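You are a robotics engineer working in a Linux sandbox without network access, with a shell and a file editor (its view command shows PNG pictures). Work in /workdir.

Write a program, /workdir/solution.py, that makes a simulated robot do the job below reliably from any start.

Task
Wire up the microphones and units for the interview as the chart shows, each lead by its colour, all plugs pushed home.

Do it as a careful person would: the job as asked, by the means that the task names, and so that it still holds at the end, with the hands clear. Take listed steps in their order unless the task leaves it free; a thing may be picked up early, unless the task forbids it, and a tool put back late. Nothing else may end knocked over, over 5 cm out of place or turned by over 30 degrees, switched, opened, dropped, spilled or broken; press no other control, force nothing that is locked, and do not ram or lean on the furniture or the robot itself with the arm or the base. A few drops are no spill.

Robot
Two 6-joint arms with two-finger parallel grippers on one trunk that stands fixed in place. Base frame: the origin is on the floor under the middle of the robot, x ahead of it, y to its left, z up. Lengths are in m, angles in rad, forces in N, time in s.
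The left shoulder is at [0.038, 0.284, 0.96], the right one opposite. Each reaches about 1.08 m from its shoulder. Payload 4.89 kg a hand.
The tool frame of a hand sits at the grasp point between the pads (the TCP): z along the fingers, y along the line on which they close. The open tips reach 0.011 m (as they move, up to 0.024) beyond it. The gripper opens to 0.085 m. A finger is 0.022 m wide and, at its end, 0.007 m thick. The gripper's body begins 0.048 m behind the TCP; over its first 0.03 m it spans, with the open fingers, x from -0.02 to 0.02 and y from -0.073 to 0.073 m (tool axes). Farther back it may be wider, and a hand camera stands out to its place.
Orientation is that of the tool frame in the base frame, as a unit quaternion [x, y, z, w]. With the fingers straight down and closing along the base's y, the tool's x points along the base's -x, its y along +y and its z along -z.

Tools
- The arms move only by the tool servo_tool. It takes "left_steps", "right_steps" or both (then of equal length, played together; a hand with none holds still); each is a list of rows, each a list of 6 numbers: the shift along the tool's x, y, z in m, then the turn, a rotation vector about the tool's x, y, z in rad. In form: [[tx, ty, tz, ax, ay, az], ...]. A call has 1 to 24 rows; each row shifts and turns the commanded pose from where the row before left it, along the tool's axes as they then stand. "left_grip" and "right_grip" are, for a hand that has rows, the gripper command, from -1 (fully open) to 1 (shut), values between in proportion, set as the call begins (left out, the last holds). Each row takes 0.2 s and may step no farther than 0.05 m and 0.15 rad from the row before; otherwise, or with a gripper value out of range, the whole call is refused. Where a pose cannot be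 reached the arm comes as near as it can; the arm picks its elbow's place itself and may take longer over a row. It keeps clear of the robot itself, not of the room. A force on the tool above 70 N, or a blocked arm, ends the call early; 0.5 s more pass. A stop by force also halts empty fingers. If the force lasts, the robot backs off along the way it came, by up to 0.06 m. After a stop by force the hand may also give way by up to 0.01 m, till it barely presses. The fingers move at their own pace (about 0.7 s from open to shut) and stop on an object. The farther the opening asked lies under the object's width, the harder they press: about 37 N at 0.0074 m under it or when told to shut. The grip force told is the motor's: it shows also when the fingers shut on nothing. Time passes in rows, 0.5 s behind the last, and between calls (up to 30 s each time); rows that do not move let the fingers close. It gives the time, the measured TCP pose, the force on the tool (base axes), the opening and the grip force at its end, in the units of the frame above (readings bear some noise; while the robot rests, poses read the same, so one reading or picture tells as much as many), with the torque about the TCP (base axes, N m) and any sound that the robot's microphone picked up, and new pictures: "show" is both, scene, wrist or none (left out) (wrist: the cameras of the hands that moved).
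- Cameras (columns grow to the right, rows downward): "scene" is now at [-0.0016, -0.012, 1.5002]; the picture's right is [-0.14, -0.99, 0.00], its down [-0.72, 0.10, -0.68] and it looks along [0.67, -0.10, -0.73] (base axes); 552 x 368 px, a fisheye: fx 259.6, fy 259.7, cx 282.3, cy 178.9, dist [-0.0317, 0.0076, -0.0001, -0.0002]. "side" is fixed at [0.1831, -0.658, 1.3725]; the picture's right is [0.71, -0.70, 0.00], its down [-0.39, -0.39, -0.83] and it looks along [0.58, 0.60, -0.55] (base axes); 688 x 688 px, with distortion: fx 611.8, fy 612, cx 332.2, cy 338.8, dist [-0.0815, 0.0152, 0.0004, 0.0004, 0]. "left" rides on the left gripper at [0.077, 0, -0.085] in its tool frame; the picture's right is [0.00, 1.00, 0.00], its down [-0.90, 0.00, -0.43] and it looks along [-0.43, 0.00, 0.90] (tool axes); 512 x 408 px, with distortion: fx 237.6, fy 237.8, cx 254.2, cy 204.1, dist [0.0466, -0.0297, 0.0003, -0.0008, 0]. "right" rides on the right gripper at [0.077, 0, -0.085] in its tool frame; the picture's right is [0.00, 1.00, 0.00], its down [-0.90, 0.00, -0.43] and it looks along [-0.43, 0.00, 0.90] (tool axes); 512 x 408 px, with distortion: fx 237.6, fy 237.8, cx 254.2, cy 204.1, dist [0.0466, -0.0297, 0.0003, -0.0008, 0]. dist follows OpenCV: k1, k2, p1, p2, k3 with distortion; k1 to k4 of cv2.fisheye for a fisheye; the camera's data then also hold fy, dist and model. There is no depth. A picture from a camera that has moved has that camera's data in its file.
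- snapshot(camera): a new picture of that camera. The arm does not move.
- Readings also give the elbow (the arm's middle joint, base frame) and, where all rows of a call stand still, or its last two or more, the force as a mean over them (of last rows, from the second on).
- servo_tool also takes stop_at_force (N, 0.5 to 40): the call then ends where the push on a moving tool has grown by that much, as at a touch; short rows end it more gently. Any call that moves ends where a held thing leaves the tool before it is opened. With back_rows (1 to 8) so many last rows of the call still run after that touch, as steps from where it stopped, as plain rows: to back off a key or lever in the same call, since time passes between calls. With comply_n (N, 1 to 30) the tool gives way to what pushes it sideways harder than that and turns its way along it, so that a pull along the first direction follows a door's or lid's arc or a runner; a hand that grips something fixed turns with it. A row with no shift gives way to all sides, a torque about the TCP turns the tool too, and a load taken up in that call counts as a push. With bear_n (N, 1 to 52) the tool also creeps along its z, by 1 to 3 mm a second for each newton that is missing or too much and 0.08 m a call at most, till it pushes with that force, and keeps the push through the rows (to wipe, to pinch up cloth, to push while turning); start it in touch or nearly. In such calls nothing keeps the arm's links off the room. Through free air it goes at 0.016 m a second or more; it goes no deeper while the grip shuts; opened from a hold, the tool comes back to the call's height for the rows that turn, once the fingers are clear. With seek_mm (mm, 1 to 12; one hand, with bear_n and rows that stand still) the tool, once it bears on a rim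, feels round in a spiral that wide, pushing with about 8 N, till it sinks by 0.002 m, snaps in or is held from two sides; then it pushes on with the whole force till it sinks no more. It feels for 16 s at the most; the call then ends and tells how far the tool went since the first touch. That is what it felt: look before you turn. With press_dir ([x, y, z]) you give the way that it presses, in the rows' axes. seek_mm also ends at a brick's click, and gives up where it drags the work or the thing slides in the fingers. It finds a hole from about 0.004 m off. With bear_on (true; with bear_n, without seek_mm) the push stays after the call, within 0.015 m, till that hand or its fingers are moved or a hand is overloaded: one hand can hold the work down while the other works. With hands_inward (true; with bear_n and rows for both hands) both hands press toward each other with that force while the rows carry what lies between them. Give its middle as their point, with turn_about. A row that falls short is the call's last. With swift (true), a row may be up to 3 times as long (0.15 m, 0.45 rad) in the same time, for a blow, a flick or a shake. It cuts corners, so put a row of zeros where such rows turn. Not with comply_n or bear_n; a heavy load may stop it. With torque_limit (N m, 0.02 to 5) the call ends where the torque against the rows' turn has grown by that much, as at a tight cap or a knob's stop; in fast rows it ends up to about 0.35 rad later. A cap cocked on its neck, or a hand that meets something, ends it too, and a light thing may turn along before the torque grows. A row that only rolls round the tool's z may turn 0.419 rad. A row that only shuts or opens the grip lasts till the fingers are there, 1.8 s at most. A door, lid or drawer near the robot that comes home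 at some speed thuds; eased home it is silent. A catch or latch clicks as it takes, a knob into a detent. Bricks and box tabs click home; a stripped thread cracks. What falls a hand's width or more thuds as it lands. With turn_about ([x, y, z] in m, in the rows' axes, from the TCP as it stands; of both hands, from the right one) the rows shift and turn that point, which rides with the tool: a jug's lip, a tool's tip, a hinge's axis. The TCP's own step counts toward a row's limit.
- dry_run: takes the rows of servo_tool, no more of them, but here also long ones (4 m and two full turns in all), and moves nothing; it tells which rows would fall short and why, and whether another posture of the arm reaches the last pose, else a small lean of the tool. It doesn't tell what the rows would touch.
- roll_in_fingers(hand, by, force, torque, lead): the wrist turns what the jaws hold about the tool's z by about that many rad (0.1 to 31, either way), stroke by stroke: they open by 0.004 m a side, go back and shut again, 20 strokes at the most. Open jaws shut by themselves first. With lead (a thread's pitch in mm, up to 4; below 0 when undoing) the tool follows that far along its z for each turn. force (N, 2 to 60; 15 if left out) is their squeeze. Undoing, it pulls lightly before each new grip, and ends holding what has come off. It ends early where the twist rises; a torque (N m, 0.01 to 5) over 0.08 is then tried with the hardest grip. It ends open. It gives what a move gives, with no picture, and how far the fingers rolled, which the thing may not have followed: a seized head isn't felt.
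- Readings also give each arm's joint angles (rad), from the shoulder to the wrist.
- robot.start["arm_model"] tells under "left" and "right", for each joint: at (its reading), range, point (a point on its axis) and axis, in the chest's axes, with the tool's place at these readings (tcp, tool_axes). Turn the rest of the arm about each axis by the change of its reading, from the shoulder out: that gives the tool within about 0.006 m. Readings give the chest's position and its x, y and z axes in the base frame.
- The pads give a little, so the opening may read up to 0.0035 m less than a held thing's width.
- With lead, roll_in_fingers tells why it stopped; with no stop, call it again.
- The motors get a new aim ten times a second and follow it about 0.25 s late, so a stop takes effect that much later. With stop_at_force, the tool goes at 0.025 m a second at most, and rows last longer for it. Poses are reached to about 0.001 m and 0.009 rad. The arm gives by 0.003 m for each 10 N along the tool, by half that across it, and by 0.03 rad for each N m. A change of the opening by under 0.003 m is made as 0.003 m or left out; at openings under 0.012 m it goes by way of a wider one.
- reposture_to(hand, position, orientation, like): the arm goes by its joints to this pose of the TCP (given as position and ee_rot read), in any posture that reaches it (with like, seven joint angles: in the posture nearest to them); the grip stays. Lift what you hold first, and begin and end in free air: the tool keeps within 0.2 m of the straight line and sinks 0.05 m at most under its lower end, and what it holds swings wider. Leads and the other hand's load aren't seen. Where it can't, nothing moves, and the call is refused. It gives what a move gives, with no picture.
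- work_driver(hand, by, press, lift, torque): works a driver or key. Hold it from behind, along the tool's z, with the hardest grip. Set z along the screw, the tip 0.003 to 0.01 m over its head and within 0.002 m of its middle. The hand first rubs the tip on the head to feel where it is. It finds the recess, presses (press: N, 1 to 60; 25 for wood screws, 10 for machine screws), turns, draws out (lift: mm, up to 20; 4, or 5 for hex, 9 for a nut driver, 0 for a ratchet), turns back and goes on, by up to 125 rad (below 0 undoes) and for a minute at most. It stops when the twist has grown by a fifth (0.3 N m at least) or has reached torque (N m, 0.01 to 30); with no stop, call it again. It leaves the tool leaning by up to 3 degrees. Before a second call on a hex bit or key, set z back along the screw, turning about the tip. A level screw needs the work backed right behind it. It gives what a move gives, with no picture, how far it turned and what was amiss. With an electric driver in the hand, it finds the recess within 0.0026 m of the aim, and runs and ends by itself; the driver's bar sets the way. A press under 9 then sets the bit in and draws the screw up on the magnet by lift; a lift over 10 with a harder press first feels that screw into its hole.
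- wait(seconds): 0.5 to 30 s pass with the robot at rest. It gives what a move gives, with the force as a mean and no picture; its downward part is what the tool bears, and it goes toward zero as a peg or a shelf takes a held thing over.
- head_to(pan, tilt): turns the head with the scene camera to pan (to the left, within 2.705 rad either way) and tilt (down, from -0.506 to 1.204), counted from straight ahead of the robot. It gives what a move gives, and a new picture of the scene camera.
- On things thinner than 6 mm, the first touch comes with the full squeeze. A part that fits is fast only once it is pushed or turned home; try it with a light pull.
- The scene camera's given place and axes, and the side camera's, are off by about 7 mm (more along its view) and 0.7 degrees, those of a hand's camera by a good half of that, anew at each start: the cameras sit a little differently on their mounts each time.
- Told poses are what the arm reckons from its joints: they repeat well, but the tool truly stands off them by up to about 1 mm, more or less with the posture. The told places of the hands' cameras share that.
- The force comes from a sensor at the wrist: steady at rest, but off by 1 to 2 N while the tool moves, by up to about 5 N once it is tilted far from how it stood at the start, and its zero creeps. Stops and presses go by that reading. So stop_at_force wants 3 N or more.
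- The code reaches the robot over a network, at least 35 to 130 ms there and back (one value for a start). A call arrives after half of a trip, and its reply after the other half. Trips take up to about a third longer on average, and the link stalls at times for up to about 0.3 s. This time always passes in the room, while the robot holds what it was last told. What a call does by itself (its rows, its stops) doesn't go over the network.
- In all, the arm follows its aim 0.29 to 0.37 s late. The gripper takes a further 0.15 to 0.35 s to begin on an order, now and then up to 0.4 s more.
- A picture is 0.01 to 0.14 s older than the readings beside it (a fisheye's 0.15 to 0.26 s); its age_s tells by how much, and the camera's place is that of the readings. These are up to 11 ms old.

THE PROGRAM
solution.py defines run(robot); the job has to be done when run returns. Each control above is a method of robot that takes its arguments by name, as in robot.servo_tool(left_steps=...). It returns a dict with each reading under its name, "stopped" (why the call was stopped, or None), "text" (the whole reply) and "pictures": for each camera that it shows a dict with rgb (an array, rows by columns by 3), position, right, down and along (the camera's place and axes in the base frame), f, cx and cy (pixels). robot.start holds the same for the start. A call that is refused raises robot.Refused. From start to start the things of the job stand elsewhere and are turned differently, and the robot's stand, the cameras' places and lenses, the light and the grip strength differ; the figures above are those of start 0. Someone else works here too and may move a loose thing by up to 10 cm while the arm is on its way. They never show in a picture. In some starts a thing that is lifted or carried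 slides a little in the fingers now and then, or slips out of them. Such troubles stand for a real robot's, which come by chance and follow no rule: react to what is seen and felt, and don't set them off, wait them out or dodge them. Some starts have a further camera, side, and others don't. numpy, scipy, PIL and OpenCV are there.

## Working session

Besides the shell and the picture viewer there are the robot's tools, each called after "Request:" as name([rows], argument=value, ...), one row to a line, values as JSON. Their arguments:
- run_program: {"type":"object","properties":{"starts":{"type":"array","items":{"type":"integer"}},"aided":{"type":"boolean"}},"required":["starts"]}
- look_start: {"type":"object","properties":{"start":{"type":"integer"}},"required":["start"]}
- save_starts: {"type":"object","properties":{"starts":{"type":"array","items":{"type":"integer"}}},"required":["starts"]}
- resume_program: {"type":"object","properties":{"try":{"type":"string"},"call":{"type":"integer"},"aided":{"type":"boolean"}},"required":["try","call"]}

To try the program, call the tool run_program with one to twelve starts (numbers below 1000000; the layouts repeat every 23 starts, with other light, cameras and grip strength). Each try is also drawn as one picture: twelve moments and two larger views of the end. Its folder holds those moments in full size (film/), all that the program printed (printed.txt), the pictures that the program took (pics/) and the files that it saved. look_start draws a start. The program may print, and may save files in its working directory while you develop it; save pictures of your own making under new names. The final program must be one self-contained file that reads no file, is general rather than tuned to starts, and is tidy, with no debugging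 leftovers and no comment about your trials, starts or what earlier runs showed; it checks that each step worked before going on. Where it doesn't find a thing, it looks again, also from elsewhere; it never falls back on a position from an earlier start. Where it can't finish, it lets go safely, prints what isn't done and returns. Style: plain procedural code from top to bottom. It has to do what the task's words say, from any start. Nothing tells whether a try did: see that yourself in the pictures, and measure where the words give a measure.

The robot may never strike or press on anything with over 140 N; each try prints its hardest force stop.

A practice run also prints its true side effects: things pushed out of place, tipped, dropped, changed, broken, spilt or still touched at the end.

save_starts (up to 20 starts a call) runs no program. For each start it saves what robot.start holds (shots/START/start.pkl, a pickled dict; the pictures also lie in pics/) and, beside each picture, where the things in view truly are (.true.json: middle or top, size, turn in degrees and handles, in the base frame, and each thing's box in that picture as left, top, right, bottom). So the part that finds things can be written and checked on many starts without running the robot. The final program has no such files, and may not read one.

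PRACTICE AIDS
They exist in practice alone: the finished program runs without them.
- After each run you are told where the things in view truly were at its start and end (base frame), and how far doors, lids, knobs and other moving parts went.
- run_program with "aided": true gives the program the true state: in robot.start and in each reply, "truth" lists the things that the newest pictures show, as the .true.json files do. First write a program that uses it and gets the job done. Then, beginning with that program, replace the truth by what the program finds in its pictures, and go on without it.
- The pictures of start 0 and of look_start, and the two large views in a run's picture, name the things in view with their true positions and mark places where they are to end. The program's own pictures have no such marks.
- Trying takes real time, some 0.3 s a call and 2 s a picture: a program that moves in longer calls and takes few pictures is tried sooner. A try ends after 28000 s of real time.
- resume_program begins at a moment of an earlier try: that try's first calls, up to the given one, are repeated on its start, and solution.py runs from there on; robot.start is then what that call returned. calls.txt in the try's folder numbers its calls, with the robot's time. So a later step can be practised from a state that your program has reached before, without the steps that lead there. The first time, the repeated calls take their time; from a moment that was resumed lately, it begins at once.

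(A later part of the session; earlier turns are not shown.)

```bash
cd /workdir && cat src/s5_plan.py
```

```text
# ---------------------------------------------------------------- planning

RETREAT = 0.13  # how far the hand draws back along its fingers from a plug that is in, to be out of the cords


def fixed_rods(hand):
    """Knobs, microphone stalks and heads, and the plugs that are already in."""
    z, rods = top_height(hand), []
    for knob in MIXER_KNOBS:
        spot = on_box(world["boxes"]["mixer"], knob, z + 0.006)
        rods.append((spot, spot, 0.015))
    for name in MICROPHONES:
        if name in world["boxes"]:
            foot, knee, head = (on_box(world["boxes"][name], (x, 0), z + h)
                                for x, h in ((0.038, 0), (0.040, 0.045), (0.077, 0.122)))
            rods += [(foot, knee, 0.007), (knee, head, 0.015), (head, head, 0.032)]
    for plug in seated_plugs(hand):
        rods += plug_rods(plug)
    return rods


def arch_rods(hand):
    """Where cords are likely to stand: over the plugs that are in, and between them, the higher the nearer these are."""
    rods = []
    for *_, sockets in CHART:
        ends = [socket_point(hand, socket) for socket in sockets if socket in world["seated"]]
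        rods += [(end + 0.05 * UP, end + 0.10 * UP, 0.025) for end in ends]
        if len(ends) == 2:
            heights = (0.08, 0.14, 0.20) if np.linalg.norm(ends[0] - ends[1]) < 0.23 else (0.08,)
            rods += [(ends[0] + height * UP, ends[1] + height * UP, 0.055) for height in heights]
    return rods


def rod_distance(points, rods):
    distance = np.full(points.shape[:-1], 1.0)
    for a, b, radius in rods:
        along = np.clip((points - a) @ (b - a) / max((b - a) @ (b - a), 1e-9), 0, 1)
        distance = np.minimum(distance, np.linalg.norm(points - a - along[..., None] * (b - a), axis=-1) - radius)
    return distance


def box_distance(hand, points):
    distance = np.full(points.shape[:-1], 1.0)
    for name, (x, y, yaw) in world["boxes"].items():
        local = (points - [x, y, top_height(hand)]) @ turn([0, 0, yaw])
        beyond = np.concatenate([np.abs(local[..., :2]) - half_size(name), local[..., 2:]], -1)
        distance = np.minimum(distance, np.linalg.norm(np.maximum(beyond, 0), axis=-1) + np.minimum(beyond.max(-1), 0))
    return distance


def room_distance(points):
    """Distance to the chart that leans behind the mixer and to the wall on the left."""
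    x, y, _ = world["boxes"]["mixer"]
    chart = (x + 0.14 + 0.6 * np.maximum(points[..., 2] - 0.76, 0) - points[..., 0]) * 0.85
    return np.minimum(np.maximum(chart, np.abs(points[..., 1] - y + 0.1) - 0.28), y + 0.75 - points[..., 1])


def gripper_points(gap):
    """Points on the hand, about a centimetre apart, in the tool frame."""
    points = []
    for piece in gripper_pieces(gap):
        corners = piece.reshape(2, 2, 2, 3)
        counts = [int(np.linalg.norm(np.diff(corners, axis=k), axis=-1).max() / 0.014) + 2 for k in range(3)]
        a, b, c = (np.linspace([1, 0], [0, 1], n) for n in counts)
        points.append(np.einsum("ai,bj,ck,ijkx->abcx", a, b, c, corners).reshape(-1, 3))
    return np.concatenate(points)


def hand_spheres(hand, poses, gap, extra):
    """Hand, wrist and what is held as points and radii at each tool pose, and which poses are reached."""
    p, R = np.array([pose[0] for pose in poses]), np.array([pose[1] for pose in poses])
    local = gripper_points(gap) if extra is None else np.r_[gripper_points(gap), extra]
    _, wrist, reached = arm_joints(hand, p, R)
    body = p[:, None] - np.linspace(0.11, 0.27, 7)[:, None] * R[:, None, :, 2]
    points = np.concatenate([p[:, None] + local @ R.transpose(0, 2, 1), body, wrist], 1)
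    return points, np.r_[np.zeros(len(local)), np.full(7, 0.042), np.full(3, 0.075)], reached


def clearance(hand, poses, gap, extra=None):
    """For each tool pose, how near hand and wrist come to anything fixed; -1 where it is out of reach.

    The fingers may go down to the table, whereas the wrist stays above the plugs that lie on it."""
    points, radii, reached = hand_spheres(hand, poses, gap, extra)
    table = points[..., 2] - table_height(hand) + 0.008 - 0.4 * radii
    distance = np.minimum.reduce([box_distance(hand, points), rod_distance(points, fixed_rods(hand)),
                                  room_distance(points), table])
    return np.where(reached, (distance - radii).min(1), -1)


def arch_depth(hand, poses, gap):
    """For each tool pose, how deep the hand is among the standing cords."""
    points, radii, _ = hand_spheres(hand, poses, gap, None)
    return np.maximum(radii - rod_distance(points, arch_rods(hand)), 0).max(1)


def raised(pose, height):
    return pose[0] + height * UP, pose[1]


def backed_off(pose, distance):
    return pose[0] - distance * pose[1][:, 2], pose[1]


def shifted(pose, offset):
    return pose[0] + offset, pose[1]


def sight_clearance(hand, pose, target):
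    """How far the hand camera's line of sight to the target stays from boxes and from plugs that are in."""
    eye = pose[0] + pose[1] @ CAMERA_AT
    points = np.linspace(eye, target + 0.015 * unit(eye - target), 30)
    stubs = [(plug["shoulder"], plug["shoulder"] + 0.08 * UP, 0.008) for plug in seated_plugs(hand)]
    return min(box_distance(hand, points).min(), rod_distance(points, stubs).min())


def lowest_corner(pose, gap):
    p, R = pose
    pieces = gripper_pieces(gap)
    return (p + np.r_[pieces[0], pieces[5]] @ R.T)[:, 2].min()


def make_grasp(hand, plug, lean, roll=0.0, shift=0.0, gap=0.03, flip=False, depth=0.009):
    """Fingertips astride the barrel and leaning back over the cord, as deep as what it lies on allows.

    The camera is above the plug, or behind it if the hand is flipped."""
    direction, middle, top = plug["direction"], barrel_middle(plug), top_height(hand)
    across = turn(roll * direction) @ unit(np.cross(UP, direction))
    above = np.cross(direction, across)
    x, z = np.cos(lean) * direction + np.sin(lean) * above, np.sin(lean) * direction - np.cos(lean) * above
    behind = 0.024 + 0.0115 * (np.radians(50) - lean)
    corner = plug["shoulder"] - behind * direction - (depth + 0.022 * np.sin(min(lean, 0))) * above + shift * across
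    pose = corner + 0.011 * x - 0.024 * z, np.c_[x, np.cross(z, x), z] * ([-1, -1, 1] if flip else 1)
    on_top = middle[2] > top and box_distance(hand, np.r_[middle[:2], top]) < 0.005
    floor = top + 0.003 if on_top else table_height(hand) + 0.001
    lack = max(floor - lowest_corner(pose, gap), 0) / max(above[2], 0.01)
    return {"pose": shifted(pose, lack * above), "gap": gap, "depth": depth - lack, "lean": lean, "roll": roll,
            "flip": flip, "approach": unit(above + UP - across * across[2]),
            "cost": 50 * abs(shift) + 0.3 * abs(roll) + 2 * abs(across[2])}


def plan_grasps(hand, plug, neighbours, views, leans, flips=(False,)):
    """For each lean and flip that is possible, the best grasp; it is crowded if a pad would meet another plug or cord."""
    radius, best = PLUGS[plug["kind"]]["radius"], {}
    rods = [rod for other in neighbours for rod in plug_rods(other)]
    rolls = (0, -7, 7, -13, 13) + (() if plug["flat"] else (-30, 30))
    if abs(plug["direction"][2]) > 0.4:
        rolls += (-60, 60, -90, 90, -135, 135, 180)
    if plug["kind"] == "cord":
        length, styles = 0.022, [(0.014, (0,), (0.009, 0.005))]
    else:
        length, styles = 0.0095, [(0.010, (0, -0.002, 0.002), (0.009,)), (0.006, (0, -0.0015, 0.0015), (0.009, 0.005))]
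    for play, shifts, depths in styles:
        gap = 2 * radius + play
        grasps = [make_grasp(hand, plug, np.radians(lean), np.radians(roll), shift, gap, flip, depth)
                  for lean in leans for roll in rolls for shift in shifts for flip in flips
                  for depth in depths[:1 if plug["flat"] else 2]]
        grasps = [grasp for grasp in grasps if grasp["depth"] > min(0.003, 0.5 * radius) and grasp["pose"][1][2, 2] < -0.5]
        if not grasps:
            continue
        room = np.minimum.reduce([clearance(hand, [shifted(g["pose"], back * g["approach"]) for g in grasps], gap)
                                  for back in (0, 0.05)])
        fingers = gripper_points(gap)
        pads = (fingers[:, 2] > 0) & (np.abs(fingers[:, 1]) < gap / 2 + 0.0075)
        beside = np.linspace(radius + 0.002, gap / 2 + 0.005, 4)
        swept = block(np.arange(-length, length + 0.001, 0.0038), np.r_[-beside, beside], np.linspace(0.005, 0.0225, 6))
        cords = np.sort(clutter(views, np.array([g["pose"][0] + swept @ g["pose"][1].T for g in grasps])))[:, -3:].mean(1)
        for grasp, free, cord in zip(grasps, room, cords):
            near = rod_distance(grasp["pose"][0] + fingers @ grasp["pose"][1].T, rods)
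            grasp["crowded"] = bool(cord > 0.5 or near[pads].min() < -0.001)
            grasp["cost"] += (200 * max(0.007 - free, 0) + 150 * max(0.002 - near[pads].min(), 0) + 40 * max(-near.min(), 0)
                              + 60 * max(0.010 - play, 0) + 150 * max(min(0.0058, radius) - grasp["depth"], 0)
                              + cord + 3 * grasp["crowded"])
            key = grasp["lean"], grasp["flip"]
            if free > 0.0025 and grasp["cost"] < best.get(key, {"cost": np.inf})["cost"]:
                best[key] = grasp
    return list(best.values())


def in_hand(plug, pose):
    """The plug's shoulder and direction in the tool frame, once the fingers have centred it."""
    p, R = pose
    return (R.T @ (plug["shoulder"] - p)) * [1, 0, 1], unit((R.T @ plug["direction"]) * [1, 0, 1])


def plugging_pose(held, point, yaw):
    """The tool pose that holds the plug upright with its shoulder at the point."""
    shoulder, direction = held
    R = tool(yaw, np.arctan2(direction[0], direction[2]))
    return point - R @ shoulder, R


def release_gap(kind):
    return 2 * PLUGS[kind]["radius"] + 0.009


def plan_plugging(hand, kind, held, socket, avoid=()):
    """The best turn about the vertical for putting a held plug in: (cost, yaw), or None."""
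    yaws, point = np.radians(np.arange(-90, 91, 15)), socket_point(hand, socket)
    homes = [plugging_pose(held, point, yaw) for yaw in yaws]
    poses = [pose for home in homes for pose in [home, raised(home, 0.08)] + [backed_off(home, d) for d in (0.03, 0.06, RETREAT)]]
    room = clearance(hand, poses, release_gap(kind)).reshape(len(yaws), -1).min(1)
    sight = np.array([sight_clearance(hand, raised(home, 0.045), point) for home in homes])
    costs = 0.6 * np.abs(yaws) + 150 * np.maximum(0.012 - room, 0) + 100 * (room < 0.002) + 200 * np.maximum(0.004 - sight, 0)
    for yaw in avoid:
        costs += 2 * (np.abs(yaws - yaw) < 0.4)
    return (costs.min(), yaws[costs.argmin()]) if costs.min() < 100 else None


def misses_near(point):
    """How often a grip has come to nothing at this spot."""
    return sum(np.linalg.norm(point - miss) < 0.012 for miss in world["misses"])


def plan_connection(hand, plug, neighbours, sockets, views):
    """Choose grasp and socket together; None if the plug cannot be taken in a way that can be put in."""
    if misses_near(barrel_middle(plug)) >= 2:
        return None
    views, plans = [without(view, plug_rods(plug), 0.0012) for view in views], []
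    for grasp in plan_grasps(hand, plug, neighbours, views, (45, 52, 38, 31)):
        for order, socket in enumerate(sockets):
            plugging = plan_plugging(hand, plug["kind"], in_hand(plug, grasp["pose"]), socket)
            if plugging:
                cost = grasp["cost"] + plugging[0] + 2 * abs(grasp["lean"] - np.pi / 4) + 2 * order
                plans.append({"cost": cost, "grasp": grasp, "socket": socket})
    return min(plans, key=lambda plan: plan["cost"], default=None)


def choose_plug(hand, plugs, neighbours, sockets, views):
    """The plug to deal with first: rather the one nearer the boxes, since the other may be dragged toward them.

    Of two that lie against each other it is the one nearer the robot, which has room to be drawn away."""
    if len(plugs) == 1:
        return plugs[0]
    middles = [barrel_middle(plug) for plug in plugs]
    plans = [plan_connection(hand, plug, [twin] + neighbours, sockets, views) for plug, twin in (plugs, plugs[::-1])]
    tangled = (np.linalg.norm(middles[0] - middles[1]) < 0.04 and any(plans)
               and all(plan["grasp"]["crowded"] for plan in plans if plan))
    costs = []
    for plan, middle, twin in zip(plans, middles, middles[::-1]):
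        effort = 0 if tangled else plan["cost"] if plan else 1.5 if box_distance(hand, middle) < 0.05 else 5
        costs.append(effort + 1.5 * ((twin[0] > middle[0]) != tangled) + 2 * misses_near(middle))
    return plugs[np.argmin(costs)]


def without_lead(views, plug, cord):
    rods = [(a, b, CORD_RADIUS + 0.001) for a, b in zip(cord, cord[1:])]
    return [without(view, plug_rods(plug) + rods, 0.0012) for view in views]


def plan_pinch(hand, plug, cord, neighbours, views):
    """Any grip to move a plug by, on its barrel, its pin or its cord: (piece, grasp) or None.

    A piece tells how far ahead of it the plug's shoulder lies."""
    pieces = [(0.0, plug)]
    if plug["kind"] == "jack":
        shoulder = plug["shoulder"] + (GRIP + 0.016) * plug["direction"]
        pieces.append((0.3, {**plug, "kind": "pin", "shoulder": shoulder, "ahead": -GRIP - 0.016}))
    for i in range(2, len(cord) - 1):
        direction = unit(cord[i - 1] - cord[i + 1])
        flat = cord[i, 2] < table_height(hand) + 0.005
        point = np.r_[cord[i, :2], table_height(hand) + CORD_RADIUS] if flat else cord[i]
        direction = unit(direction * [1, 1, 0]) if flat else direction
        pieces.append((1.5 + 0.1 * i, {"kind": "cord", "shoulder": point + GRIP * direction, "direction": direction,
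                                       "flat": flat, "ahead": 0.008 * i + 0.05 - GRIP}))
    best, least = None, np.inf
    for cost, piece in pieces:
        cost += 1.5 * misses_near(barrel_middle(piece))
        leans = (0, -20) if piece["kind"] == "pin" else (0, 20, 40, -20)
        for grasp in plan_grasps(hand, piece, neighbours, views, leans, (False, True)) if cost < least else []:
            total = cost + grasp["cost"] + 0.5 * abs(grasp["lean"]) + 0.2 * angle_between(grasp["pose"][1], tool())
            if total < least:
                best, least = (piece, grasp), total
    return best


def resting_pose(hand, kind, held, point, yaw):
    """The tool pose that lays what is held flat on the table, its shoulder over the point, pointing along yaw."""
    shoulder, direction = held
    lean = np.arctan2(direction[2], abs(direction[0]))
    R = tool(wrap(yaw + np.pi), -lean) if direction[0] > 0 else tool(yaw, lean)
    pose = np.r_[point[:2], table_height(hand) + PLUGS[kind]["radius"] + 0.001] - R @ shoulder, R
    return raised(pose, max(table_height(hand) + 0.002 - lowest_corner(pose, release_gap(kind)), 0))


def plan_resting(hand, plug, piece, held, views):
    """A free place in front of the boxes, within the cord's reach, from which the plug is easily taken."""
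    x, y, _ = world["boxes"]["mixer"]
    now = plug["shoulder"]
    xs, ys, yaws = (a.ravel() for a in np.meshgrid(x - np.arange(0.10, 0.195, 0.015), now[1] + np.arange(-0.24, 0.25, 0.02),
                                                   np.radians(np.arange(0, 360, 15))))
    ahead, ways = piece.get("ahead", 0.0), heading(yaws)
    shoulders = np.c_[xs, ys, np.full(len(xs), table_height(hand) + PLUGS[plug["kind"]]["radius"])]
    footprint = np.array([(along, across) for along in np.arange(-0.05, 0.03, 0.006) for across in np.arange(-0.018, 0.02, 0.006)])
    spots = shoulders[:, None] + footprint @ np.stack([ways, np.cross(UP, ways)], 1) - 0.004 * UP
    costs = (12 * clutter(views, spots).mean(1) + (times_seen(views, spots) < 1.5).mean(1)
             + 3 * np.linalg.norm(shoulders - now, axis=-1) + 1.0 * (np.linalg.norm(shoulders - now, axis=-1) < 0.025)
             + 0.3 * np.abs(wrap(yaws - yaw_of(piece["direction"]))) + 0.8 * np.abs(ways[:, 0])
             + 30 * np.maximum(0.045 - box_distance(hand, spots[:, ::5]).min(1), 0)
             + 30 * np.maximum(x - 0.21 - spots[..., 0].min(1), 0)
             + 30 * np.maximum(np.abs(ys - y - 0.25 * SIDE[hand]) - 0.3, 0))
    for anchor in seated_plugs(hand):
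        if anchor["colour"] == plug["colour"]:
            span = shoulders - 0.045 * ways - anchor["shoulder"]
            costs += (30 * np.maximum(np.linalg.norm(span, axis=-1) - 0.25, 0)
                      + 1.5 * np.maximum(np.abs(wrap(yaws - yaw_of(span))) - 1.2, 0))
    for twin in plug["twins"]:
        beyond = (shoulders - MIDDLE * ways - barrel_middle(twin)) @ unit(barrel_middle(plug) - barrel_middle(twin))
        costs += 0.6 * ramp(beyond, 0.055, 0.02)
    costs += [misses_near(shoulder - MIDDLE * way) for shoulder, way in zip(shoulders, ways)]
    for i in np.argsort(costs)[:600]:
        pose = resting_pose(hand, piece["kind"], held, shoulders[i] - ahead * ways[i], yaws[i])
        later = [make_grasp(hand, {**plug, "shoulder": shoulders[i], "direction": heading(yaws[i] + swing)}, np.pi / 4)["pose"]
                 for swing in (-0.4, 0, 0.4)]
        if clearance(hand, [pose, raised(pose, 0.07)] + later, 0.03).min() > 0.005:
            note("resting", np.round(shoulders[i], 3), round(np.degrees(yaws[i])), round(costs[i], 2))  # DEV
            return pose, shoulders[i]
    return None


def between(start, end):
    """Poses a few centimetres apart that follow the start on the straight way to the end."""
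    w = Rotation.from_matrix(start[1].T @ end[1]).as_rotvec()
    count = int(min(max(np.linalg.norm(end[0] - start[0]) / 0.025, np.linalg.norm(w) / 0.16), 14)) + 1
    return [(start[0] + (end[0] - start[0]) * t, start[1] @ turn(w * t)) for t in np.arange(1, count + 1) / count]


def route(hand, goal, gap, extra=None):
    """Poses that lead from where the hand is to the goal: as low as keeps clear, and in front of the standing cords."""
    start, options, x = world["aim"][hand], [], world["boxes"]["mixer"][0]
    for height, front, upright in product((0, 0.87, 0.90, 0.93, 0.96, 1.0), (2, x - 0.07, x - 0.13), (False, True)):
        first, last = ((np.array([min(p[0], front), p[1], max(p[2], height)]), R) for p, R in (start, goal))
        if front < 2 and front >= max(start[0][0], goal[0][0]):
            continue
        halfway = [((first[0] + last[0]) / 2, tool(0, 0.2))] if upright else []
        stops = [start, first] + halfway + [last, goal]
        legs = [(a, b) for a, b in zip(stops, stops[1:]) if a[1] is not b[1] or np.linalg.norm(a[0] - b[0]) > 1e-6]
        poses = [start] + [pose for a, b in legs for pose in between(a, b)]
        room, depth = clearance(hand, poses, gap, extra), arch_depth(hand, poses, gap)
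        joints = arm_joints(hand, np.array([pose[0] for pose in poses]), np.array([pose[1] for pose in poses]))[0]
        fault = (20 * max(min(0.02, room[0] - 0.001, room[-1] - 0.001) - room.min(), 0)
                 + 20 * (np.abs(np.diff(joints, axis=0)).max(initial=0) > 2)
                 + max(depth.max() - max(depth[0], depth[-1]) - 0.005, 0))
        if fault == 0:
            return [b for _, b in legs]
        options.append((fault + 0.1 * max(height - 0.87, 0), [b for _, b in legs]))
    note("no clear route", round(min(option[0] for option in options), 3))  # DEV
    return min(options, key=lambda option: option[0])[1]
```

```bash
cd /workdir && cat src/s6_look.py
```

```text
# ---------------------------------------------------------------- looking round

def look(hand, poses, gap=None):
    """Go through the poses and take a picture at the last."""
    if not move(hand, poses, gap, picture=True):
        move(hand, [], rest=2)
        world["reading"] = {**world["reading"], **world["robot"].snapshot(camera=hand)}
    return make_view(hand, world["reading"]["pictures"][hand])


def look_at(hand, target, choices):
    """A picture of the target with the hand open, from the first (distance, yaw, pitch) that is clear."""
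    poses = [camera_pose(target, *choice) for choice in choices]
    hidden = np.array([sight_clearance(hand, pose, target) < 0.002 for pose in poses])
    faults = 10 * np.maximum(0.015 - clearance(hand, poses, WIDE_OPEN), 0) + arch_depth(hand, poses, WIDE_OPEN) + 0.03 * hidden
    return look(hand, route(hand, poses[np.argmin(faults + 0.0005 * np.arange(len(poses)))], WIDE_OPEN), WIDE_OPEN)


def park(hand):
    pose = np.array([0.58, world["boxes"]["mixer"][1] + 0.42 * SIDE[hand], 1.05]), tool()
    if np.linalg.norm(world["aim"][hand][0] - pose[0]) > 0.01:
        move(hand, route(hand, pose, WIDE_OPEN), WIDE_OPEN)


def sharpen_box(views, box, place):
    return box_candidates(views, box, np.array(place), (0.012, 0.012),
                          place[2] + np.radians(np.arange(-6, 6.1, 1.0)), cell=0.001)[0]


def find_mixer():
    views = []
    for x, y, z in ((0.76, 0.25, 1.02), (0.80, 0.16, 1.04), (0.68, 0.18, 1.08)):
        for hand in SIDE:
            views.append(look(hand, [(np.array([x, y * SIDE[hand] - 0.02, z]), tool())], WIDE_OPEN))
            if hand not in world["table colour"]:
                learn_table_colour(views[-1])
        score, *place = box_candidates(views, "mixer", np.array([0.85, -0.02]), (0.17, 0.25),
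                                       np.radians(np.arange(-35, 36, 2.5)), cell=0.002)[0]
        note("mixer", score, place)  # DEV
        if score > 0.74:
            world["boxes"]["mixer"] = place
            return True
    return False


def look_at_mixer(hand, distance, yaw, pitch):
    """A picture of the mixer from there or, where the arm does not reach, from nearer to the hand's own side."""
    x, y, _ = world["boxes"]["mixer"]
    choices = [(distance, (yaw - less) * SIDE[hand], pitch + less / 2) for less in (0, 0.15, 0.3, 0.45, 0.6)]
    return look_at(hand, np.array([x + 0.01, y, top_height(hand)]), choices)


def calibrate_hand(hand):
    """Look at the mixer from several sides to learn how the hand's camera is mounted, and where the mixer stands."""
    for _ in range(3):
        views = [look_at_mixer(hand, 0.23, 0, 0.12)]
        place = box_candidates(views, "mixer", np.array(world["boxes"]["mixer"]), (0.12, 0.12),
                               np.radians(np.arange(-35, 36, 2.5)), cell=0.002)[0][1:]
        world["boxes"]["mixer"] = align_sockets(views, sharpen_box(views, "mixer", place)[1:])
        for viewpoint in ((0.2, -0.8, 0.15), (0.16, -0.3, 0.6), (0.2, 0.7, 0.3), (0.15, 0.1, 0.25)):
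            views.append(look_at_mixer(hand, *viewpoint))
        if calibrate(hand, views):
            place = align_sockets(views, sharpen_box(views[:2], "mixer", world["boxes"]["mixer"])[1:])
            world["boxes"]["mixer"] = sharpen_box(views[:2], "mixer", place)[1:]
            return True
    return False


def find_boxes(hand):
    """Find the microphones (left hand) or the units (right hand) beside the mixer."""
    x, y, _ = world["boxes"]["mixer"]
    centre = np.array([x + 0.08, y + 0.33 * SIDE[hand], top_height(hand)])
    yaws, views = np.radians(np.arange(-48, 49, 6)), []
    for shift, distance, pitch in ((0.07, 0.30, 0.15), (-0.07, 0.30, 0.15), (0, 0.36, 0.05), (0.13, 0.28, 0.3)):
        views.append(look_at(hand, centre + [0, shift * SIDE[hand], 0], [(distance, 0, pitch)]))
        if len(views) < 2:
            continue
        if hand == "left":
            found = box_candidates(views, "host", centre, (0.18, 0.19), yaws, count=3)
            found = dict(zip(MICROPHONES, sorted(found, key=lambda f: f[2])))
        else:
            found = {box: box_candidates(views, box, centre, (0.18, 0.19), yaws)[0] for box in UNITS}
        note("boxes", {k: np.round(v, 3) for k, v in found.items()})  # DEV
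        if min(f[0] for f in found.values()) > (0.86 if len(views) < 4 else 0.75):
            for box, f in found.items():
                world["boxes"][box] = sharpen_box(views, box, f[1:])[1:]
            return True
    return False


def find_box_again(hand, box):
    """Look whether a box has been moved, and where to; the views are returned."""
    x, y, yaw = known = world["boxes"][box]
    target = np.array([x, y, top_height(hand)])
    choices = [(0.32, 0, 0.1), (0.32, 0, 0.25), (0.36, 0, 0.25), (0.36, 0, 0.4), (0.40, 0, 0.4)]
    views = [look_at(hand, target + [0, shift, 0.002], choices) for shift in (-0.05, 0.05)]
    there = sharpen_box(views, box, known)
    others = [place for name, place in world["boxes"].items() if name != box]
    moved = [found for found in box_candidates(views, box, target, (0.12, 0.12), yaw + np.radians(np.arange(-40, 41, 4)), count=3)
             if all(np.hypot(found[1] - other[0], found[2] - other[1]) > 0.04 for other in others)]
    note("box again", box, np.round(known, 3), np.round(there, 3), np.round(moved, 3).tolist())  # DEV
    if moved and moved[0][0] > max(there[0] + 0.08, 0.65):
        there = sharpen_box(views, box, moved[0][1:])
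    if there[0] > 0.65:
        world["boxes"][box] = there[1:]
    return views


def look_for_plugs(hand, colour, kind, wanted):
    """Pairs of views from above: where the lead was last seen, at what may be a plug, then all over the table.

    Gives the plugs and the views of the pair that showed them best."""
    x, y, _ = world["boxes"]["mixer"]
    sides = (0.0, 0.22, 0.42) if colour == "purple" else (0.22, 0.42, 0.0)
    spots = [(x + ahead, y + side * SIDE[hand]) for ahead in (-0.04, 0.08) for side in sides]
    if colour in world["last seen"]:
        spots.insert(0, world["last seen"][colour][:2])
    best, most, visited = ([], []), 0, []
    while spots and len(visited) < (3 if most > 0.6 else 9):
        spot = spots.pop(0)
        target = np.array([np.clip(spot[0] + 0.02, x - 0.04, x + 0.10), spot[1], table_height(hand)])
        if any(np.linalg.norm(target - other) < 0.05 for other in visited):
            continue
        visited.append(target)
        views = [look_at(hand, target + [0, shift, 0], [(distance, 0, pitch + more) for distance, more in
                                                        ((0.32, 0), (0.35, 0.1), (0.38, 0.2), (0.42, 0.3))])
                 for shift, pitch in ((-0.04, 0.15), (0.04, 0.0))]
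        plugs = find_plugs(views, colour, kind, wanted)
        clear = [plug for plug in plugs if plug["score"] > 0.8]
        if len(clear) == wanted:
            return clear, views
        spots = [plug["shoulder"][:2] for plug in plugs if plug["score"] <= 0.8] + spots
        if sum(plug["score"] ** 2 for plug in clear or plugs) > most:
            best, most = (clear or plugs, views), sum(plug["score"] ** 2 for plug in clear or plugs)
    return best


def look_closely(hand, plug):
    """See a plug from its side and from above: the plug as it now lies (None if it is gone) and the views."""
    middle, along = barrel_middle(plug), wrap(yaw_of(plug["direction"]) + np.pi)
    sides = sorted((wrap(along + np.pi / 2), wrap(along - np.pi / 2)), key=abs)
    views = [look_at(hand, middle, [(distance, yaw, pitch) for distance in (0.19, 0.24, 0.3) for pitch in pitches for yaw in yaws])
             for pitches, yaws in (((0.25, 0.05, -0.15), sides), ((-0.35, -0.15, 0.05), (along, wrap(along + np.pi), 0)))]
    found = find_plugs(views, plug["colour"], plug["kind"])
    if all(seen["score"] < 0.9 or np.linalg.norm(barrel_middle(seen) - middle) > 0.008 for seen in found):
        found.append(fit_plug(views, plug["colour"], plug["kind"], plug["shoulder"], plug["direction"]))
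    near = [seen for seen in found if np.linalg.norm(barrel_middle(seen) - middle) < 0.03 and seen["score"] > 0.7]
    seen = max(near, key=lambda seen: seen["score"] - 25 * np.linalg.norm(barrel_middle(seen) - middle), default=None)
    note("close look", seen and (np.round((seen["shoulder"] - plug["shoulder"]) * 1000, 1), show(seen)))  # DEV
    return seen, views


def check_plugs(hand):
    """Look at the sockets that this hand has filled; one that shows no plug from any side counts as empty again."""
    views = []
    for colour, kind, its_hand, sockets in CHART:
        for socket in sockets:
            if its_hand != hand or socket not in world["seated"]:
                continue
            for yaw in (0, 0.5, -0.5, None):
                if views and stands_in(views, colour, kind, socket):
                    break
                if yaw is None:
                    views += find_box_again(hand, socket[0])
                else:
                    choices = [(distance, yaw, pitch) for distance in (0.28, 0.33, 0.38) for pitch in (0.4, 0.55)]
                    views.append(look_at(hand, socket_point(hand, socket) + 0.02 * UP, choices))
            if not stands_in(views, colour, kind, socket):
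                note("GONE", socket)  # DEV
                world["seated"].remove(socket)
```

```bash
cd /workdir && cat src/s7_job.py; cat dev/build.py
```

```text
# ---------------------------------------------------------------- handling a plug

def force(hand):
    return np.array(world["reading"][hand + "_force"], float)


def holds(hand, kind):
    """Whether the fingers stand as wide apart as the thing is thick, so that they hold it alone and squarely."""
    width = 2 * PLUGS[kind]["radius"]
    return (0.0005 if kind in ("pin", "cord") else width - 0.001) < finger_gap(hand) < width + 0.001


def felt_offset(hand):
    """How much higher than the camera says the fingertips have found the table."""
    return float(np.median(world["touches"][hand])) if world["touches"][hand] else 0.0


def feel_for_table(hand, pose, gap):
    """Lower the fingertips till they touch: how far above the seen table that is, or None without a touch."""
    free, above = force(hand)[2], lowest_corner(pose, gap) - table_height(hand)
    for beyond in (0.002, 0.0035, 0.005):
        if not move(hand, [raised(pose, felt_offset(hand) - above - beyond)], step=0.008, rest=2):
            return None
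        if force(hand)[2] - free > 2.2:
            return lowest_corner(measured_pose(hand), gap) - table_height(hand)
    return None


def take(hand, piece, grasp):
    """Grip a plug or a stretch of cord and lift it a little: how it sits in the tool frame, or None."""
    kind, gap, offset = piece["kind"], grasp["gap"], felt_offset(hand)
    pose, approach = grasp["pose"], grasp["approach"]
    ready = (move(hand, route(hand, shifted(pose, 0.05 * approach), max(gap, finger_gap(hand))), gap)
             and move(hand, [shifted(pose, 0.015 * approach)], step=0.015, rest=2))
    if ready and lowest_corner(pose, gap) < table_height(hand) + 0.003:
        touch = feel_for_table(hand, pose, gap)
        note("touch", touch and round(touch * 1000, 1), force(hand))  # DEV
        if touch is not None and touch < offset + (0.0015 if world["touches"][hand] else 0.003):
            world["touches"][hand].append(touch)
            offset = touch
        elif touch is not None:
            ready = grasp["depth"] - (touch - offset) > 0.002
            pose = raised(pose, touch - offset)
    if ready and move(hand, [raised(pose, offset)], step=0.008, rest=1):
        held = in_hand({**piece, "shoulder": piece["shoulder"] + offset * UP}, measured_pose(hand))
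        move(hand, [], 0.0)
        move(hand, [], rest=2)
        note("grip", finger_gap(hand), force(hand))  # DEV
        if holds(hand, kind) and move(hand, [shifted(pose, 0.03 * approach)], step=0.015) and holds(hand, kind):
            return held
    world["misses"].append(barrel_middle(piece))
    move(hand, [], gap)
    move(hand, [shifted(world["aim"][hand], 0.05 * approach)], step=0.025)
    return None


def held_points(piece, held):
    shoulder, direction = held
    return shoulder + np.outer(np.linspace(-0.02, PLUGS[piece["kind"]]["nose"], 5), direction)


def put_down(hand, plug, piece, held, views):
    """Lay the plug on a free part of the table, whether it is held by its barrel or by its cord."""
    resting = plan_resting(hand, plug, piece, held, views)
    if resting is None:
        resting = resting_pose(hand, piece["kind"], held, piece["shoulder"], yaw_of(piece["direction"])), piece["shoulder"]
    pose, world["last seen"][plug["colour"]] = resting
    hanging = min(piece["ahead"] + GRIP, 0.09) if piece["kind"] == "cord" else 0.0
    over = shifted(pose, (0.04 + hanging / 2) * UP + hanging / 2 * pose[1] @ held[1])
    if finger_gap(hand) > 0.0005:
        if (move(hand, [raised(world["aim"][hand], hanging / 2)], step=0.02)
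                and move(hand, route(hand, over, finger_gap(hand), held_points(piece, held)), step=0.025)):
            move(hand, [raised(pose, felt_offset(hand))], step=0.012, rest=1)
    move(hand, [], release_gap(piece["kind"]) + 0.004)
    move(hand, [raised(world["aim"][hand], 0.06)], step=0.02)


def shoulder_height(hand, held):
    """How far the held plug's shoulder is above the top of the boxes."""
    p, R = measured_pose(hand)
    return (p + R @ held[0])[2] - top_height(hand) - felt_offset(hand)


def line_up(hand, plug, held, socket, yaw):
    """Bring the plug upright over the socket from the front and look at both: (how it is held, the socket's point or None)."""
    kind, point = plug["kind"], socket_point(hand, socket)
    heights = PLUGS[kind]["nose"] + np.array([0.048, 0.022])
    before = shifted(plugging_pose(held, point + heights[0] * UP, yaw), -0.07 * heading(yaw))
    if not move(hand, route(hand, before, finger_gap(hand), held_points(plug, held))):
        return None, None
    for _ in range(2):
        views = []
        for height in heights:
            views.append(look(hand, [plugging_pose(held, point + height * UP, yaw)]))
            if not holds(hand, kind):
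                return None, None
        thought, held = held, measure_held(views, kind, held)
        if held is None:
            return None, None
        if held[1] @ thought[1] > np.cos(0.12):
            break
    found, clearness = max((locate_socket(view, socket, world["boxes"][socket[0]]) for view in views), key=lambda result: result[1])
    note("socket", socket, "yaw", round(np.degrees(yaw)), None if found is None else np.round((found - point) * 1000, 1), round(clearness, 2))  # DEV
    return held, found if clearness > 0.45 else None


def find_hole(hand, kind, held, point, yaw):
    """Feel with the tip till it sinks in; a miss is put down to a tilt in the pads. How it is then held, or None."""
    nose = PLUGS[kind]["nose"]
    for forward, sideways in ((0, 0), (-1, 0), (1, 0), (0, 1), (0, -1), (-2, 0), (2, 0)):
        guess = moved_in_hand(held, (0, 0, 0.0022 * forward / (GRIP + nose), 0.002 * sideways))
        entry = plugging_pose(guess, point + nose * UP, yaw)
        if not (move(hand, [raised(entry, 0.004)], step=0.012)
                and move(hand, [raised(entry, -0.006 if kind == "jack" else -0.009)], step=0.003, rest=1)):
            break
        note("try", forward, sideways, "depth", round((nose - shoulder_height(hand, guess)) * 1000, 1), force(hand))  # DEV
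        if shoulder_height(hand, guess) < nose - 0.0025:
            return guess
        move(hand, [raised(entry, 0.004)], step=0.012)
    move(hand, [raised(world["aim"][hand], 0.02)], step=0.012)
    return None


def push(hand, held, point, yaw, presses):
    """Push down by aiming so far below where the plug is, till it snaps or slides too far; then ease off."""
    home = plugging_pose(held, point, yaw)
    for press, forward in presses:
        aim = shifted(home, (shoulder_height(hand, held) - press) * UP + forward * heading(yaw))
        pushed = move(hand, [aim], step=0.004, rest=1)
        note("push", round(press * 1000), "height", round(shoulder_height(hand, held) * 1000, 1), force(hand), world["snapped"])  # DEV
        if world["snapped"] or not pushed or shoulder_height(hand, held) < -0.004:
            break
    height = shoulder_height(hand, held)
    move(hand, [raised(home, height)], step=0.01, rest=2)
    return height


def let_go(hand, kind):
    """Open the fingers a little and draw them out from among the cords; gives the view from there."""
    move(hand, [], release_gap(kind))
    move(hand, [backed_off(world["aim"][hand], 0.04)], step=0.02)
    return look(hand, [backed_off(world["aim"][hand], RETREAT - 0.04)])


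def press_home(hand, kind, point, yaw, height):
    """Shut the fingertips round the cone of a plug that stands in its socket and press on the barrel's back.

    Tells whether it snapped in or is down on the box."""
    R, barrel = tool(yaw, np.pi / 4), PLUGS[kind]["barrel"]
    held = np.array([0.011, 0, 0.024]) - barrel * R[2], -R[2]
    pose = plugging_pose(held, point + (height + 0.003) * UP, yaw)
    if np.linalg.norm(world["aim"][hand][0] - pose[0]) > 0.05:
        move(hand, route(hand, backed_off(pose, RETREAT), WIDE_OPEN), release_gap(kind))
    move(hand, [pose], release_gap(kind), step=0.012, rest=1)
    move(hand, [], 0.0)
    move(hand, [], rest=2)
    note("cone", finger_gap(hand), force(hand))  # DEV
    if not 0.003 < finger_gap(hand) < 2 * PLUGS[kind]["radius"] + 0.001:
        return False
    presses = [(0.015, 0), (0.020, 0), (0.022, 0.002), (0.022, -0.002), (0.028, 0), (0.028, 0.003), (0.028, -0.003), (0.034, 0)]
    height = push(hand, held, point, yaw, presses)
    return world["snapped"] or abs(height) < 0.001


def finish(hand, plug, socket, home):
    """Let go of a plug, and count its socket as filled if it went home and is seen to stand there."""
    view = let_go(hand, plug["kind"])
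    if (stands_in([view], plug["colour"], plug["kind"], socket) and home) or world["snapped"]:
        world["seated"].add(socket)


def put_in(hand, plug, held, socket, trusted):
    """Carry the plug over the socket, find the hole and push it home. If it is still held after all: how."""
    kind, tried = plug["kind"], []
    for _ in range(2):
        plan = plan_plugging(hand, kind, held, socket, tried)
        if plan is None:
            break
        yaw = plan[1]
        tried.append(yaw)
        seen, found = line_up(hand, plug, held, socket, yaw)
        held = seen or held
        if seen is not None and (found is not None or trusted):
            (aim, aim_axes), (p, R) = world["aim"][hand], measured_pose(hand)
            lag = aim - p + (aim_axes - R) @ held[0]
            point = (socket_point(hand, socket) if found is None else found) + lag + felt_offset(hand) * UP
            world["snapped"] = False
            entered = find_hole(hand, kind, held, point, yaw)
            if entered is not None:
                finish(hand, plug, socket, push_home(hand, kind, entered, point, yaw))
                return None
        if box_distance(hand, measured_pose(hand)[0] * [1, 1, 0]) < 0.06:
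            move(hand, [shifted(world["aim"][hand], 0.02 * UP - 0.08 * heading(yaw))], step=0.025)
        if seen is None or found is not None:
            break
    return held


def push_home(hand, kind, held, point, yaw):
    """Push a plug whose tip is in the hole; if it slides in the fingers instead, press on its back."""
    height = push(hand, held, point, yaw, [(press, 0) for press in (0.012, 0.013, 0.015, 0.018, 0.021)])
    if world["snapped"]:
        return True
    slid = measure_held([look(hand, [])], kind, held)
    height = max(shoulder_height(hand, slid) if slid else height + 0.005, 0)
    move(hand, [], release_gap(kind))
    return press_home(hand, kind, point, yaw, height)


def standing_in(hand, plug, sockets):
    """The socket in which a plug stands, not yet home; or None."""
    for socket in sockets:
        offset = plug["shoulder"] - socket_point(hand, socket)
        off_axis = np.linalg.norm(offset - plug["direction"] * (offset @ plug["direction"]))
        if plug["direction"][2] < -0.94 and off_axis < 0.004 and offset[2] < PLUGS[plug["kind"]]["nose"] - 0.002:
            return socket
    return None


def loose_neighbours(hand, views, colour):
    return [plug for other, kind, its_hand, sockets in CHART
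            if other != colour and its_hand == hand and not world["seated"].issuperset(sockets)
            for plug in find_plugs(views, other, kind)]


def on_a_socket(hand, plug):
    """Whether a plug stands upright with its nose below the top of the boxes, as in a socket."""
    above = plug["shoulder"][2] - top_height(hand)
    return plug["direction"][2] < -0.9 and -0.008 < above < PLUGS[plug["kind"]]["nose"] - 0.004


def connect(colour, kind, hand, sockets):
    """Put both plugs of one lead in; one that lies badly is first laid somewhere better."""
    doubts, shifts = [], 0
    for _ in range(10):
        empty = [socket for socket in sockets if socket not in world["seated"]]
        if not empty:
            return
        note("---", colour, empty)  # DEV
        plugs, views = look_for_plugs(hand, colour, kind, len(empty))
        note("plugs", [show(plug) for plug in plugs])  # DEV
        if not plugs:
            return
        world["last seen"][colour] = np.mean([barrel_middle(plug) for plug in plugs], 0)
        neighbours = loose_neighbours(hand, views, colour)
        upright = [plug for plug in plugs if on_a_socket(hand, plug)]
        chosen = upright[0] if upright else choose_plug(hand, plugs, neighbours, empty, views)
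        twins = [plug for plug in plugs if plug is not chosen]
        neighbours += twins
        plug, close_views = look_closely(hand, chosen)
        views += close_views
        if plug is None:
            world["misses"].append(barrel_middle(chosen))
            continue
        plug["twins"] = twins
        if on_a_socket(hand, plug):
            socket = standing_in(hand, plug, empty)
            plan = socket and plan_plugging(hand, kind, (np.array([0.012, 0, 0.036]), unit([1, 0, 1])), socket)
            note("UPRIGHT", socket)  # DEV
            if plan:
                point, world["snapped"] = socket_point(hand, socket), False
                home = press_home(hand, kind, point + felt_offset(hand) * UP, plan[1], (plug["shoulder"] - point)[2])
                finish(hand, plug, socket, home)
            else:
                for box, _ in sockets:
                    find_box_again(hand, box)
            continue
        dump(hand=hand, plug=plug, neighbours=neighbours, empty=empty, views=views)  # DEV
        plan = plan_connection(hand, plug, neighbours, empty, views)
        if plan is None or (plan["grasp"]["crowded"] and shifts < 3):
            cord = trace_cord(views, plug)
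            views = without_lead(views, plug, cord)
            pinch = plan_pinch(hand, plug, cord, neighbours, views)
            note("PINCH", plan and show(plan["grasp"]), pinch and (show(pinch[0]), show(pinch[1])))  # DEV
            if pinch and not (plan and pinch[1]["crowded"]):
                shifts += 1
                held = take(hand, *pinch)
                if held is not None:
                    put_down(hand, plug, pinch[0], held, views)
                continue
        if plan is None:
            world["misses"].append(barrel_middle(plug))
            continue
        note("plan", plan["socket"], show(plan["grasp"]), round(plan["cost"], 2))  # DEV
        held = take(hand, plug, plan["grasp"])
        if held is not None:
            held = put_in(hand, plug, held, plan["socket"], plan["socket"] in doubts)
        if held is not None:
            put_down(hand, plug, plug, held, [without(view, plug_rods(plug), 0.0012) for view in views])
            find_box_again(hand, plan["socket"][0])
            doubts.append(plan["socket"])


def run(robot):
    world.clear()
    world.update({"robot": robot, "reading": robot.start, "random": np.random.default_rng(0), "mount": {}, "top": {},
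                  "table colour": {}, "boxes": {}, "seated": set(), "last seen": {}, "misses": [], "snapped": False,
                  "touches": {hand: [] for hand in SIDE}})
    world["aim"] = {hand: measured_pose(hand) for hand in SIDE}
    if not find_mixer():
        print("Not done: the mixer was not found, so nothing is wired.")
        return
    hands = []
    for hand in ("right", "left"):
        park(OTHER[hand])
        if calibrate_hand(hand) and find_boxes(hand):
            hands.insert(0, hand)
    for _ in range(3):
        for hand in hands:
            park(OTHER[hand])
            for colour, kind, its_hand, sockets in CHART:
                if its_hand == hand:
                    connect(colour, kind, hand, sockets)
        for hand in reversed(hands):
            park(OTHER[hand])
            check_plugs(hand)
        if len(world["seated"]) == 2 * len(CHART):
            break
        world["misses"].clear()
    for hand in SIDE:
        park(hand)
    for colour, _, _, sockets in CHART:
        for box, label in sockets:
            if (box, label) not in world["seated"]:
                print(f"Not done: the {colour} lead is not in {box} {label}.")
import glob,sys,re
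s=''.join(open(f).read() for f in sorted(glob.glob('/workdir/src/s[0-9]*.py')))
if sys.argv[1:]==['final']:
    s=''.join(l for l in s.splitlines(True) if not l.rstrip().endswith('# DEV'))
else:
    s+=open('/workdir/dev/dbg.py').read()
    for f in sys.argv[1:]: s+=open(f).read()
open('/workdir/solution.py','w').write(s)
compile(s,'solution.py','exec'); print(len(s.splitlines()),'lines')
```

```bash
cd /workdir && cat dev/dbg.py && cat dev/st.py && python3 - <<'E'
import re,glob
for d in sorted(glob.glob('runs/01[23]_start*')):
    t=open(d+'/printed.txt').read()
    v=[[float(x) for x in m.split()] for m in re.findall(r'in hand \[([^\]]*)\]',t)]
    if not v: print(d,'none'); continue
    import numpy as np
    v=np.array(v)
    print(d[5:],len(v),'along',np.round(np.sort(v[:,0])[[0,1,-2,-1]],1),'tip',np.round(np.sort(v[:,2])[[0,-1]],1))
E
```

```text
# ---- practice-only logging ----
import pickle as _pk, time as _tm, traceback as _tb
np.set_printoptions(precision=4, suppress=True, linewidth=250, legacy="1.25")
_LOG = []; _NOTES = []; _DUMPS = []
def note(*a):
    _NOTES.append('[%d %.0fs] ' % (len(_LOG) - 1, world['reading']['time']) + ' '.join(str(x) for x in a).replace('array', ''))
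def show(d):
    if 'pose' in d:
        return 'lean %.0f roll %.0f depth %.1f gap %.1f%s cost %.2f' % (np.degrees(d['lean']), np.degrees(d['roll']), d['depth'] * 1000, d['gap'] * 1000, ' flip' * d['flip'] + ' CROWDED' * d.get('crowded', False), d['cost'])
    return '%s %s yaw %.0f dip %.0f %s %.2f' % (d['kind'], np.round(d['shoulder'], 3), np.degrees(yaw_of(d['direction'])), -np.degrees(np.arcsin(d['direction'][2])), 'flat' if d['flat'] else 'AIR', d.get('score', 0))
_make_view = make_view
def make_view(hand, picture):
    v = _make_view(hand, picture); v['call'] = len(_LOG) - 1
    return v
def dump(views, **kw):
    w = {k: v for k, v in world.items() if k not in ('robot', 'reading')}
    _DUMPS.append(_pk.loads(_pk.dumps(dict(kw, world=w, call=len(_LOG) - 1, views=[v['call'] for v in views]))))
def _strip(r):
    r = dict(r); r['pictures'] = {k: {a: b for a, b in v.items() if a != 'rgb'} for k, v in r.get('pictures', {}).items()}
    return r
class _Proxy:
    def __init__(self, robot):
        self._r = robot; self.start = robot.start; self.Refused = robot.Refused
        _LOG.append(('start', {}, _strip(robot.start)))
    def __getattr__(self, name):
        def f(**kw):
            r = getattr(self._r, name)(**kw)
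            _LOG.append((name, dict(kw), _strip(r)))
            if r.get('heard') and r['heard'] != 'snap': note('HEARD', r['heard'])
            return r
        return f
_run = run
def run(robot):
    try:
        _run(_Proxy(robot))
    except Exception:
        note(_tb.format_exc()); print(_tb.format_exc()[-600:])
    finally:
        print('CPU %.0f END %.0f seated %d' % (_tm.process_time(), world['reading']['time'], len(world['seated'])),
              {k: sum(k in l for l in _NOTES) for k in ('---', 'PINCH', 'cone', 'SHORT', 'box again', 'HEARD', 'GONE', 'UPRIGHT', 'no clear')})
        if not globals().get('REPLAY'):
            _pk.dump(_LOG, open('log.pkl', 'wb')); _pk.dump(_DUMPS, open('dumps.pkl', 'wb'))
            open('notes.txt', 'w').write('\n'.join(_NOTES) + '\n')
import sys,re,glob,collections,numpy as np
run=sys.argv[1]
G=collections.defaultdict(list);T=collections.defaultdict(collections.Counter);C=collections.defaultdict(list);IH=collections.defaultdict(list);S=collections.defaultdict(list)
for f in sorted(glob.glob(f'/workdir/runs/{run}_start*/notes.txt')):
    kind=None;last=None;ih=None
    for l in open(f):
        x=l.split('] ',1)[-1]
        if x.startswith('---'): col=x.split()[1]; kind='mic' if col in('red','yellow','green') else 'jack'
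        elif x.startswith('grip'): G[kind].append(round(float(x.split()[1])*1000,1))
        elif x.startswith('close look') and 'None' not in x: C[col].append(float(re.search(r'(?:flat|AIR) ([\d.]+)',x).group(1)))
        elif x.startswith('in hand'): ih=[float(v) for v in re.findall(r'-?\d+\.\d*',x)]
        elif x.startswith('socket'): S[kind].append(float(x.split()[-1]))
        elif x.startswith('try'):
            w=x.split()
            if float(w[4])>2.5: T[kind][(w[1],w[2])]+=1; IH[kind,w[1],w[2]].append(ih)
for k in G: print(k,sorted(collections.Counter(G[k]).items())); print(T[k]); print('socket',np.round(np.percentile(S[k],[0,5,25,50]),2))
for k in C: print(k,np.round(np.sort(C[k])[:6],2),np.median(C[k]))
for k in IH: print(k,len(IH[k]),np.round(np.mean(IH[k],0),2),np.round(np.std(IH[k],0),2))
runs/012_start46 none
runs/012_start47 none
runs/012_start48 none
runs/012_start49 none
runs/012_start50 none
runs/012_start51 none
runs/012_start53 none
runs/012_start56 none
runs/012_start60 none
runs/012_start62 none
runs/012_start66 none
runs/012_start68 none
runs/013_start52 none
runs/013_start54 none
runs/013_start55 none
runs/013_start57 none
runs/013_start58 none
runs/013_start59 none
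runs/013_start61 none
runs/013_start63 none
runs/013_start64 none
runs/013_start65 none
runs/013_start67 none
runs/013_start89 none
```

```bash
cd /workdir && python3 - <<'E'
import re,glob
import numpy as np
for d in sorted(glob.glob('runs/01[23]_start*')):
    t=open(d+'/notes.txt').read()
    v=[[float(x) for x in re.findall(r'-?\d+\.\d*',m)] for m in re.findall(r'in hand \[([^\]]*)\]',t)]
    v=np.array(v)
    print(d[5:],len(v),'along',np.round(np.sort(v[:,0])[[0,1,-2,-1]],1),'up',np.round(np.sort(v[:,1])[[0,-1]],1),'tip',np.round(np.sort(v[:,2])[[0,-1]],1))
E
ls runs/013_start52; cat runs/013_start52/printed.txt | tail -5
```

```text
012_start46 15 along [-1.4 -1.4  1.7  1.9] up [-0.9  0.5] tip [-2.7  6.6]
012_start47 15 along [-2.  -1.6  0.1  0.5] up [-1.4  1.2] tip [-1.5  3.4]
012_start48 14 along [-0.6 -0.   1.   1.6] up [-0.4  1.8] tip [-0.3  2.4]
012_start49 14 along [-2.  -1.9  0.4  1.3] up [-0.7  2.1] tip [-1.1  3.8]
012_start50 14 along [-1.3 -1.3  0.5  0.5] up [-1.3  0.4] tip [-0.8  2.9]
012_start51 14 along [-0.9 -0.7  0.8  3.1] up [-0.3  0.4] tip [-0.5  6. ]
012_start53 14 along [-2.6 -1.7  1.2  1.4] up [-0.6  1.5] tip [-1.7  6.1]
012_start56 17 along [-6.2 -1.4  0.7  0.9] up [-1.8  4.2] tip [-0.9 11.9]
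012_start60 15 along [-9.3 -0.9  0.5  1.2] up [-2.3  0.2] tip [-2.4  6.2]
012_start62 15 along [-2.2 -1.5  1.6  1.8] up [-0.2  0.8] tip [-0.5  4.4]
012_start66 14 along [-1.8 -1.8  1.6  2.2] up [0.1 1.3] tip [-4.1  4.8]
012_start68 15 along [-1.5 -1.3 -0.   0. ] up [-1.7  0.6] tip [-4.7  8. ]
013_start52 14 along [-0.5 -0.4  0.6  1. ] up [-0.7  1. ] tip [-0.8  3.8]
013_start54 16 along [-1.2 -0.6  1.   7.6] up [-3.7  2.4] tip [-5.8 10. ]
013_start55 14 along [-1.6 -1.4  0.7  1. ] up [-0.3  1.6] tip [-1.1  3.1]
013_start57 14 along [-0.8 -0.8  1.8  2. ] up [-0.9  0.6] tip [-0.7  3.5]
013_start58 15 along [-3.8 -1.1  1.   1.3] up [-0.8  1.9] tip [-3.2  4.6]
013_start59 15 along [-1.4 -1.4  0.2  0.2] up [-2.5  1.7] tip [-1.4  3. ]
013_start61 14 along [-0.4 -0.4  0.8  0.8] up [-1.2  2.2] tip [-1.9  2. ]
013_start63 14 along [-0.1 -0.1  0.9  1.2] up [-1.1  1.2] tip [-0.4  3.4]
013_start64 15 along [-6.3 -1.1  0.5  0.7] up [-0.5  2. ] tip [-0.1  3. ]
013_start65 15 along [-0.3 -0.3  1.2  1.3] up [-0.9  1.1] tip [-1.8  3.2]
013_start67 15 along [-2.9 -0.2  0.7  0.8] up [-0.7  1.7] tip [-0.4 16.2]
013_start89 17 along [-2.7 -0.7  1.   1.2] up [-1.6  2.6] tip [-0.9  5.7]
calls.txt
dumps.pkl
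film
film.png
log.pkl
notes.txt
pics
printed.txt
solution.py
CPU 96 END 792 seated 14 {'---': 16, 'PINCH': 2, 'cone': 0, 'SHORT': 0, 'box again': 0, 'HEARD': 0, 'GONE': 0, 'UPRIGHT': 0, 'no clear': 0}
```

```bash
cd /workdir && grep -n -E '^.{121,}$' src/*.py | grep -v '# DEV' | cut -c1-90
```

```text
src/s5_plan.py:24:    """Where cords are likely to stand: over the plugs that are in, and 
src/s5_plan.py:143:    """For each lean and flip that is possible, the best grasp; it is c
src/s5_plan.py:158:        grasps = [grasp for grasp in grasps if grasp["depth"] > min(0.0
src/s5_plan.py:167:        cords = np.sort(clutter(views, np.array([g["pose"][0] + swept @
src/s5_plan.py:171:            grasp["cost"] += (200 * max(0.007 - free, 0) + 150 * max(0.
src/s5_plan.py:201:    poses = [pose for home in homes for pose in [home, raised(home, 0.0
src/s5_plan.py:204:    costs = 0.6 * np.abs(yaws) + 150 * np.maximum(0.012 - room, 0) + 10
src/s5_plan.py:290:    xs, ys, yaws = (a.ravel() for a in np.meshgrid(x - np.arange(0.10, 
src/s5_plan.py:294:    footprint = np.array([(along, across) for along in np.arange(-0.05,
src/s5_plan.py:313:        later = [make_grasp(hand, {**plug, "shoulder": shoulders[i], "d
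src/s6_look.py:17:    faults = 10 * np.maximum(0.015 - clearance(hand, poses, WIDE_OPEN), 
src/s6_look.py:101:    moved = [found for found in box_candidates(views, box, target, (0.1
src/s6_look.py:144:    views = [look_at(hand, middle, [(distance, yaw, pitch) for distance
src/s6_look.py:145:             for pitches, yaws in (((0.25, 0.05, -0.15), sides), ((-0.3
src/s7_job.py:68:        resting = resting_pose(hand, piece["kind"], held, piece["shoulder
src/s7_job.py:87:    """Bring the plug upright over the socket from the front and look at 
src/s7_job.py:104:    found, clearness = max((locate_socket(view, socket, world["boxes"][s
src/s7_job.py:162:    presses = [(0.015, 0), (0.020, 0), (0.022, 0.002), (0.022, -0.002), 
```

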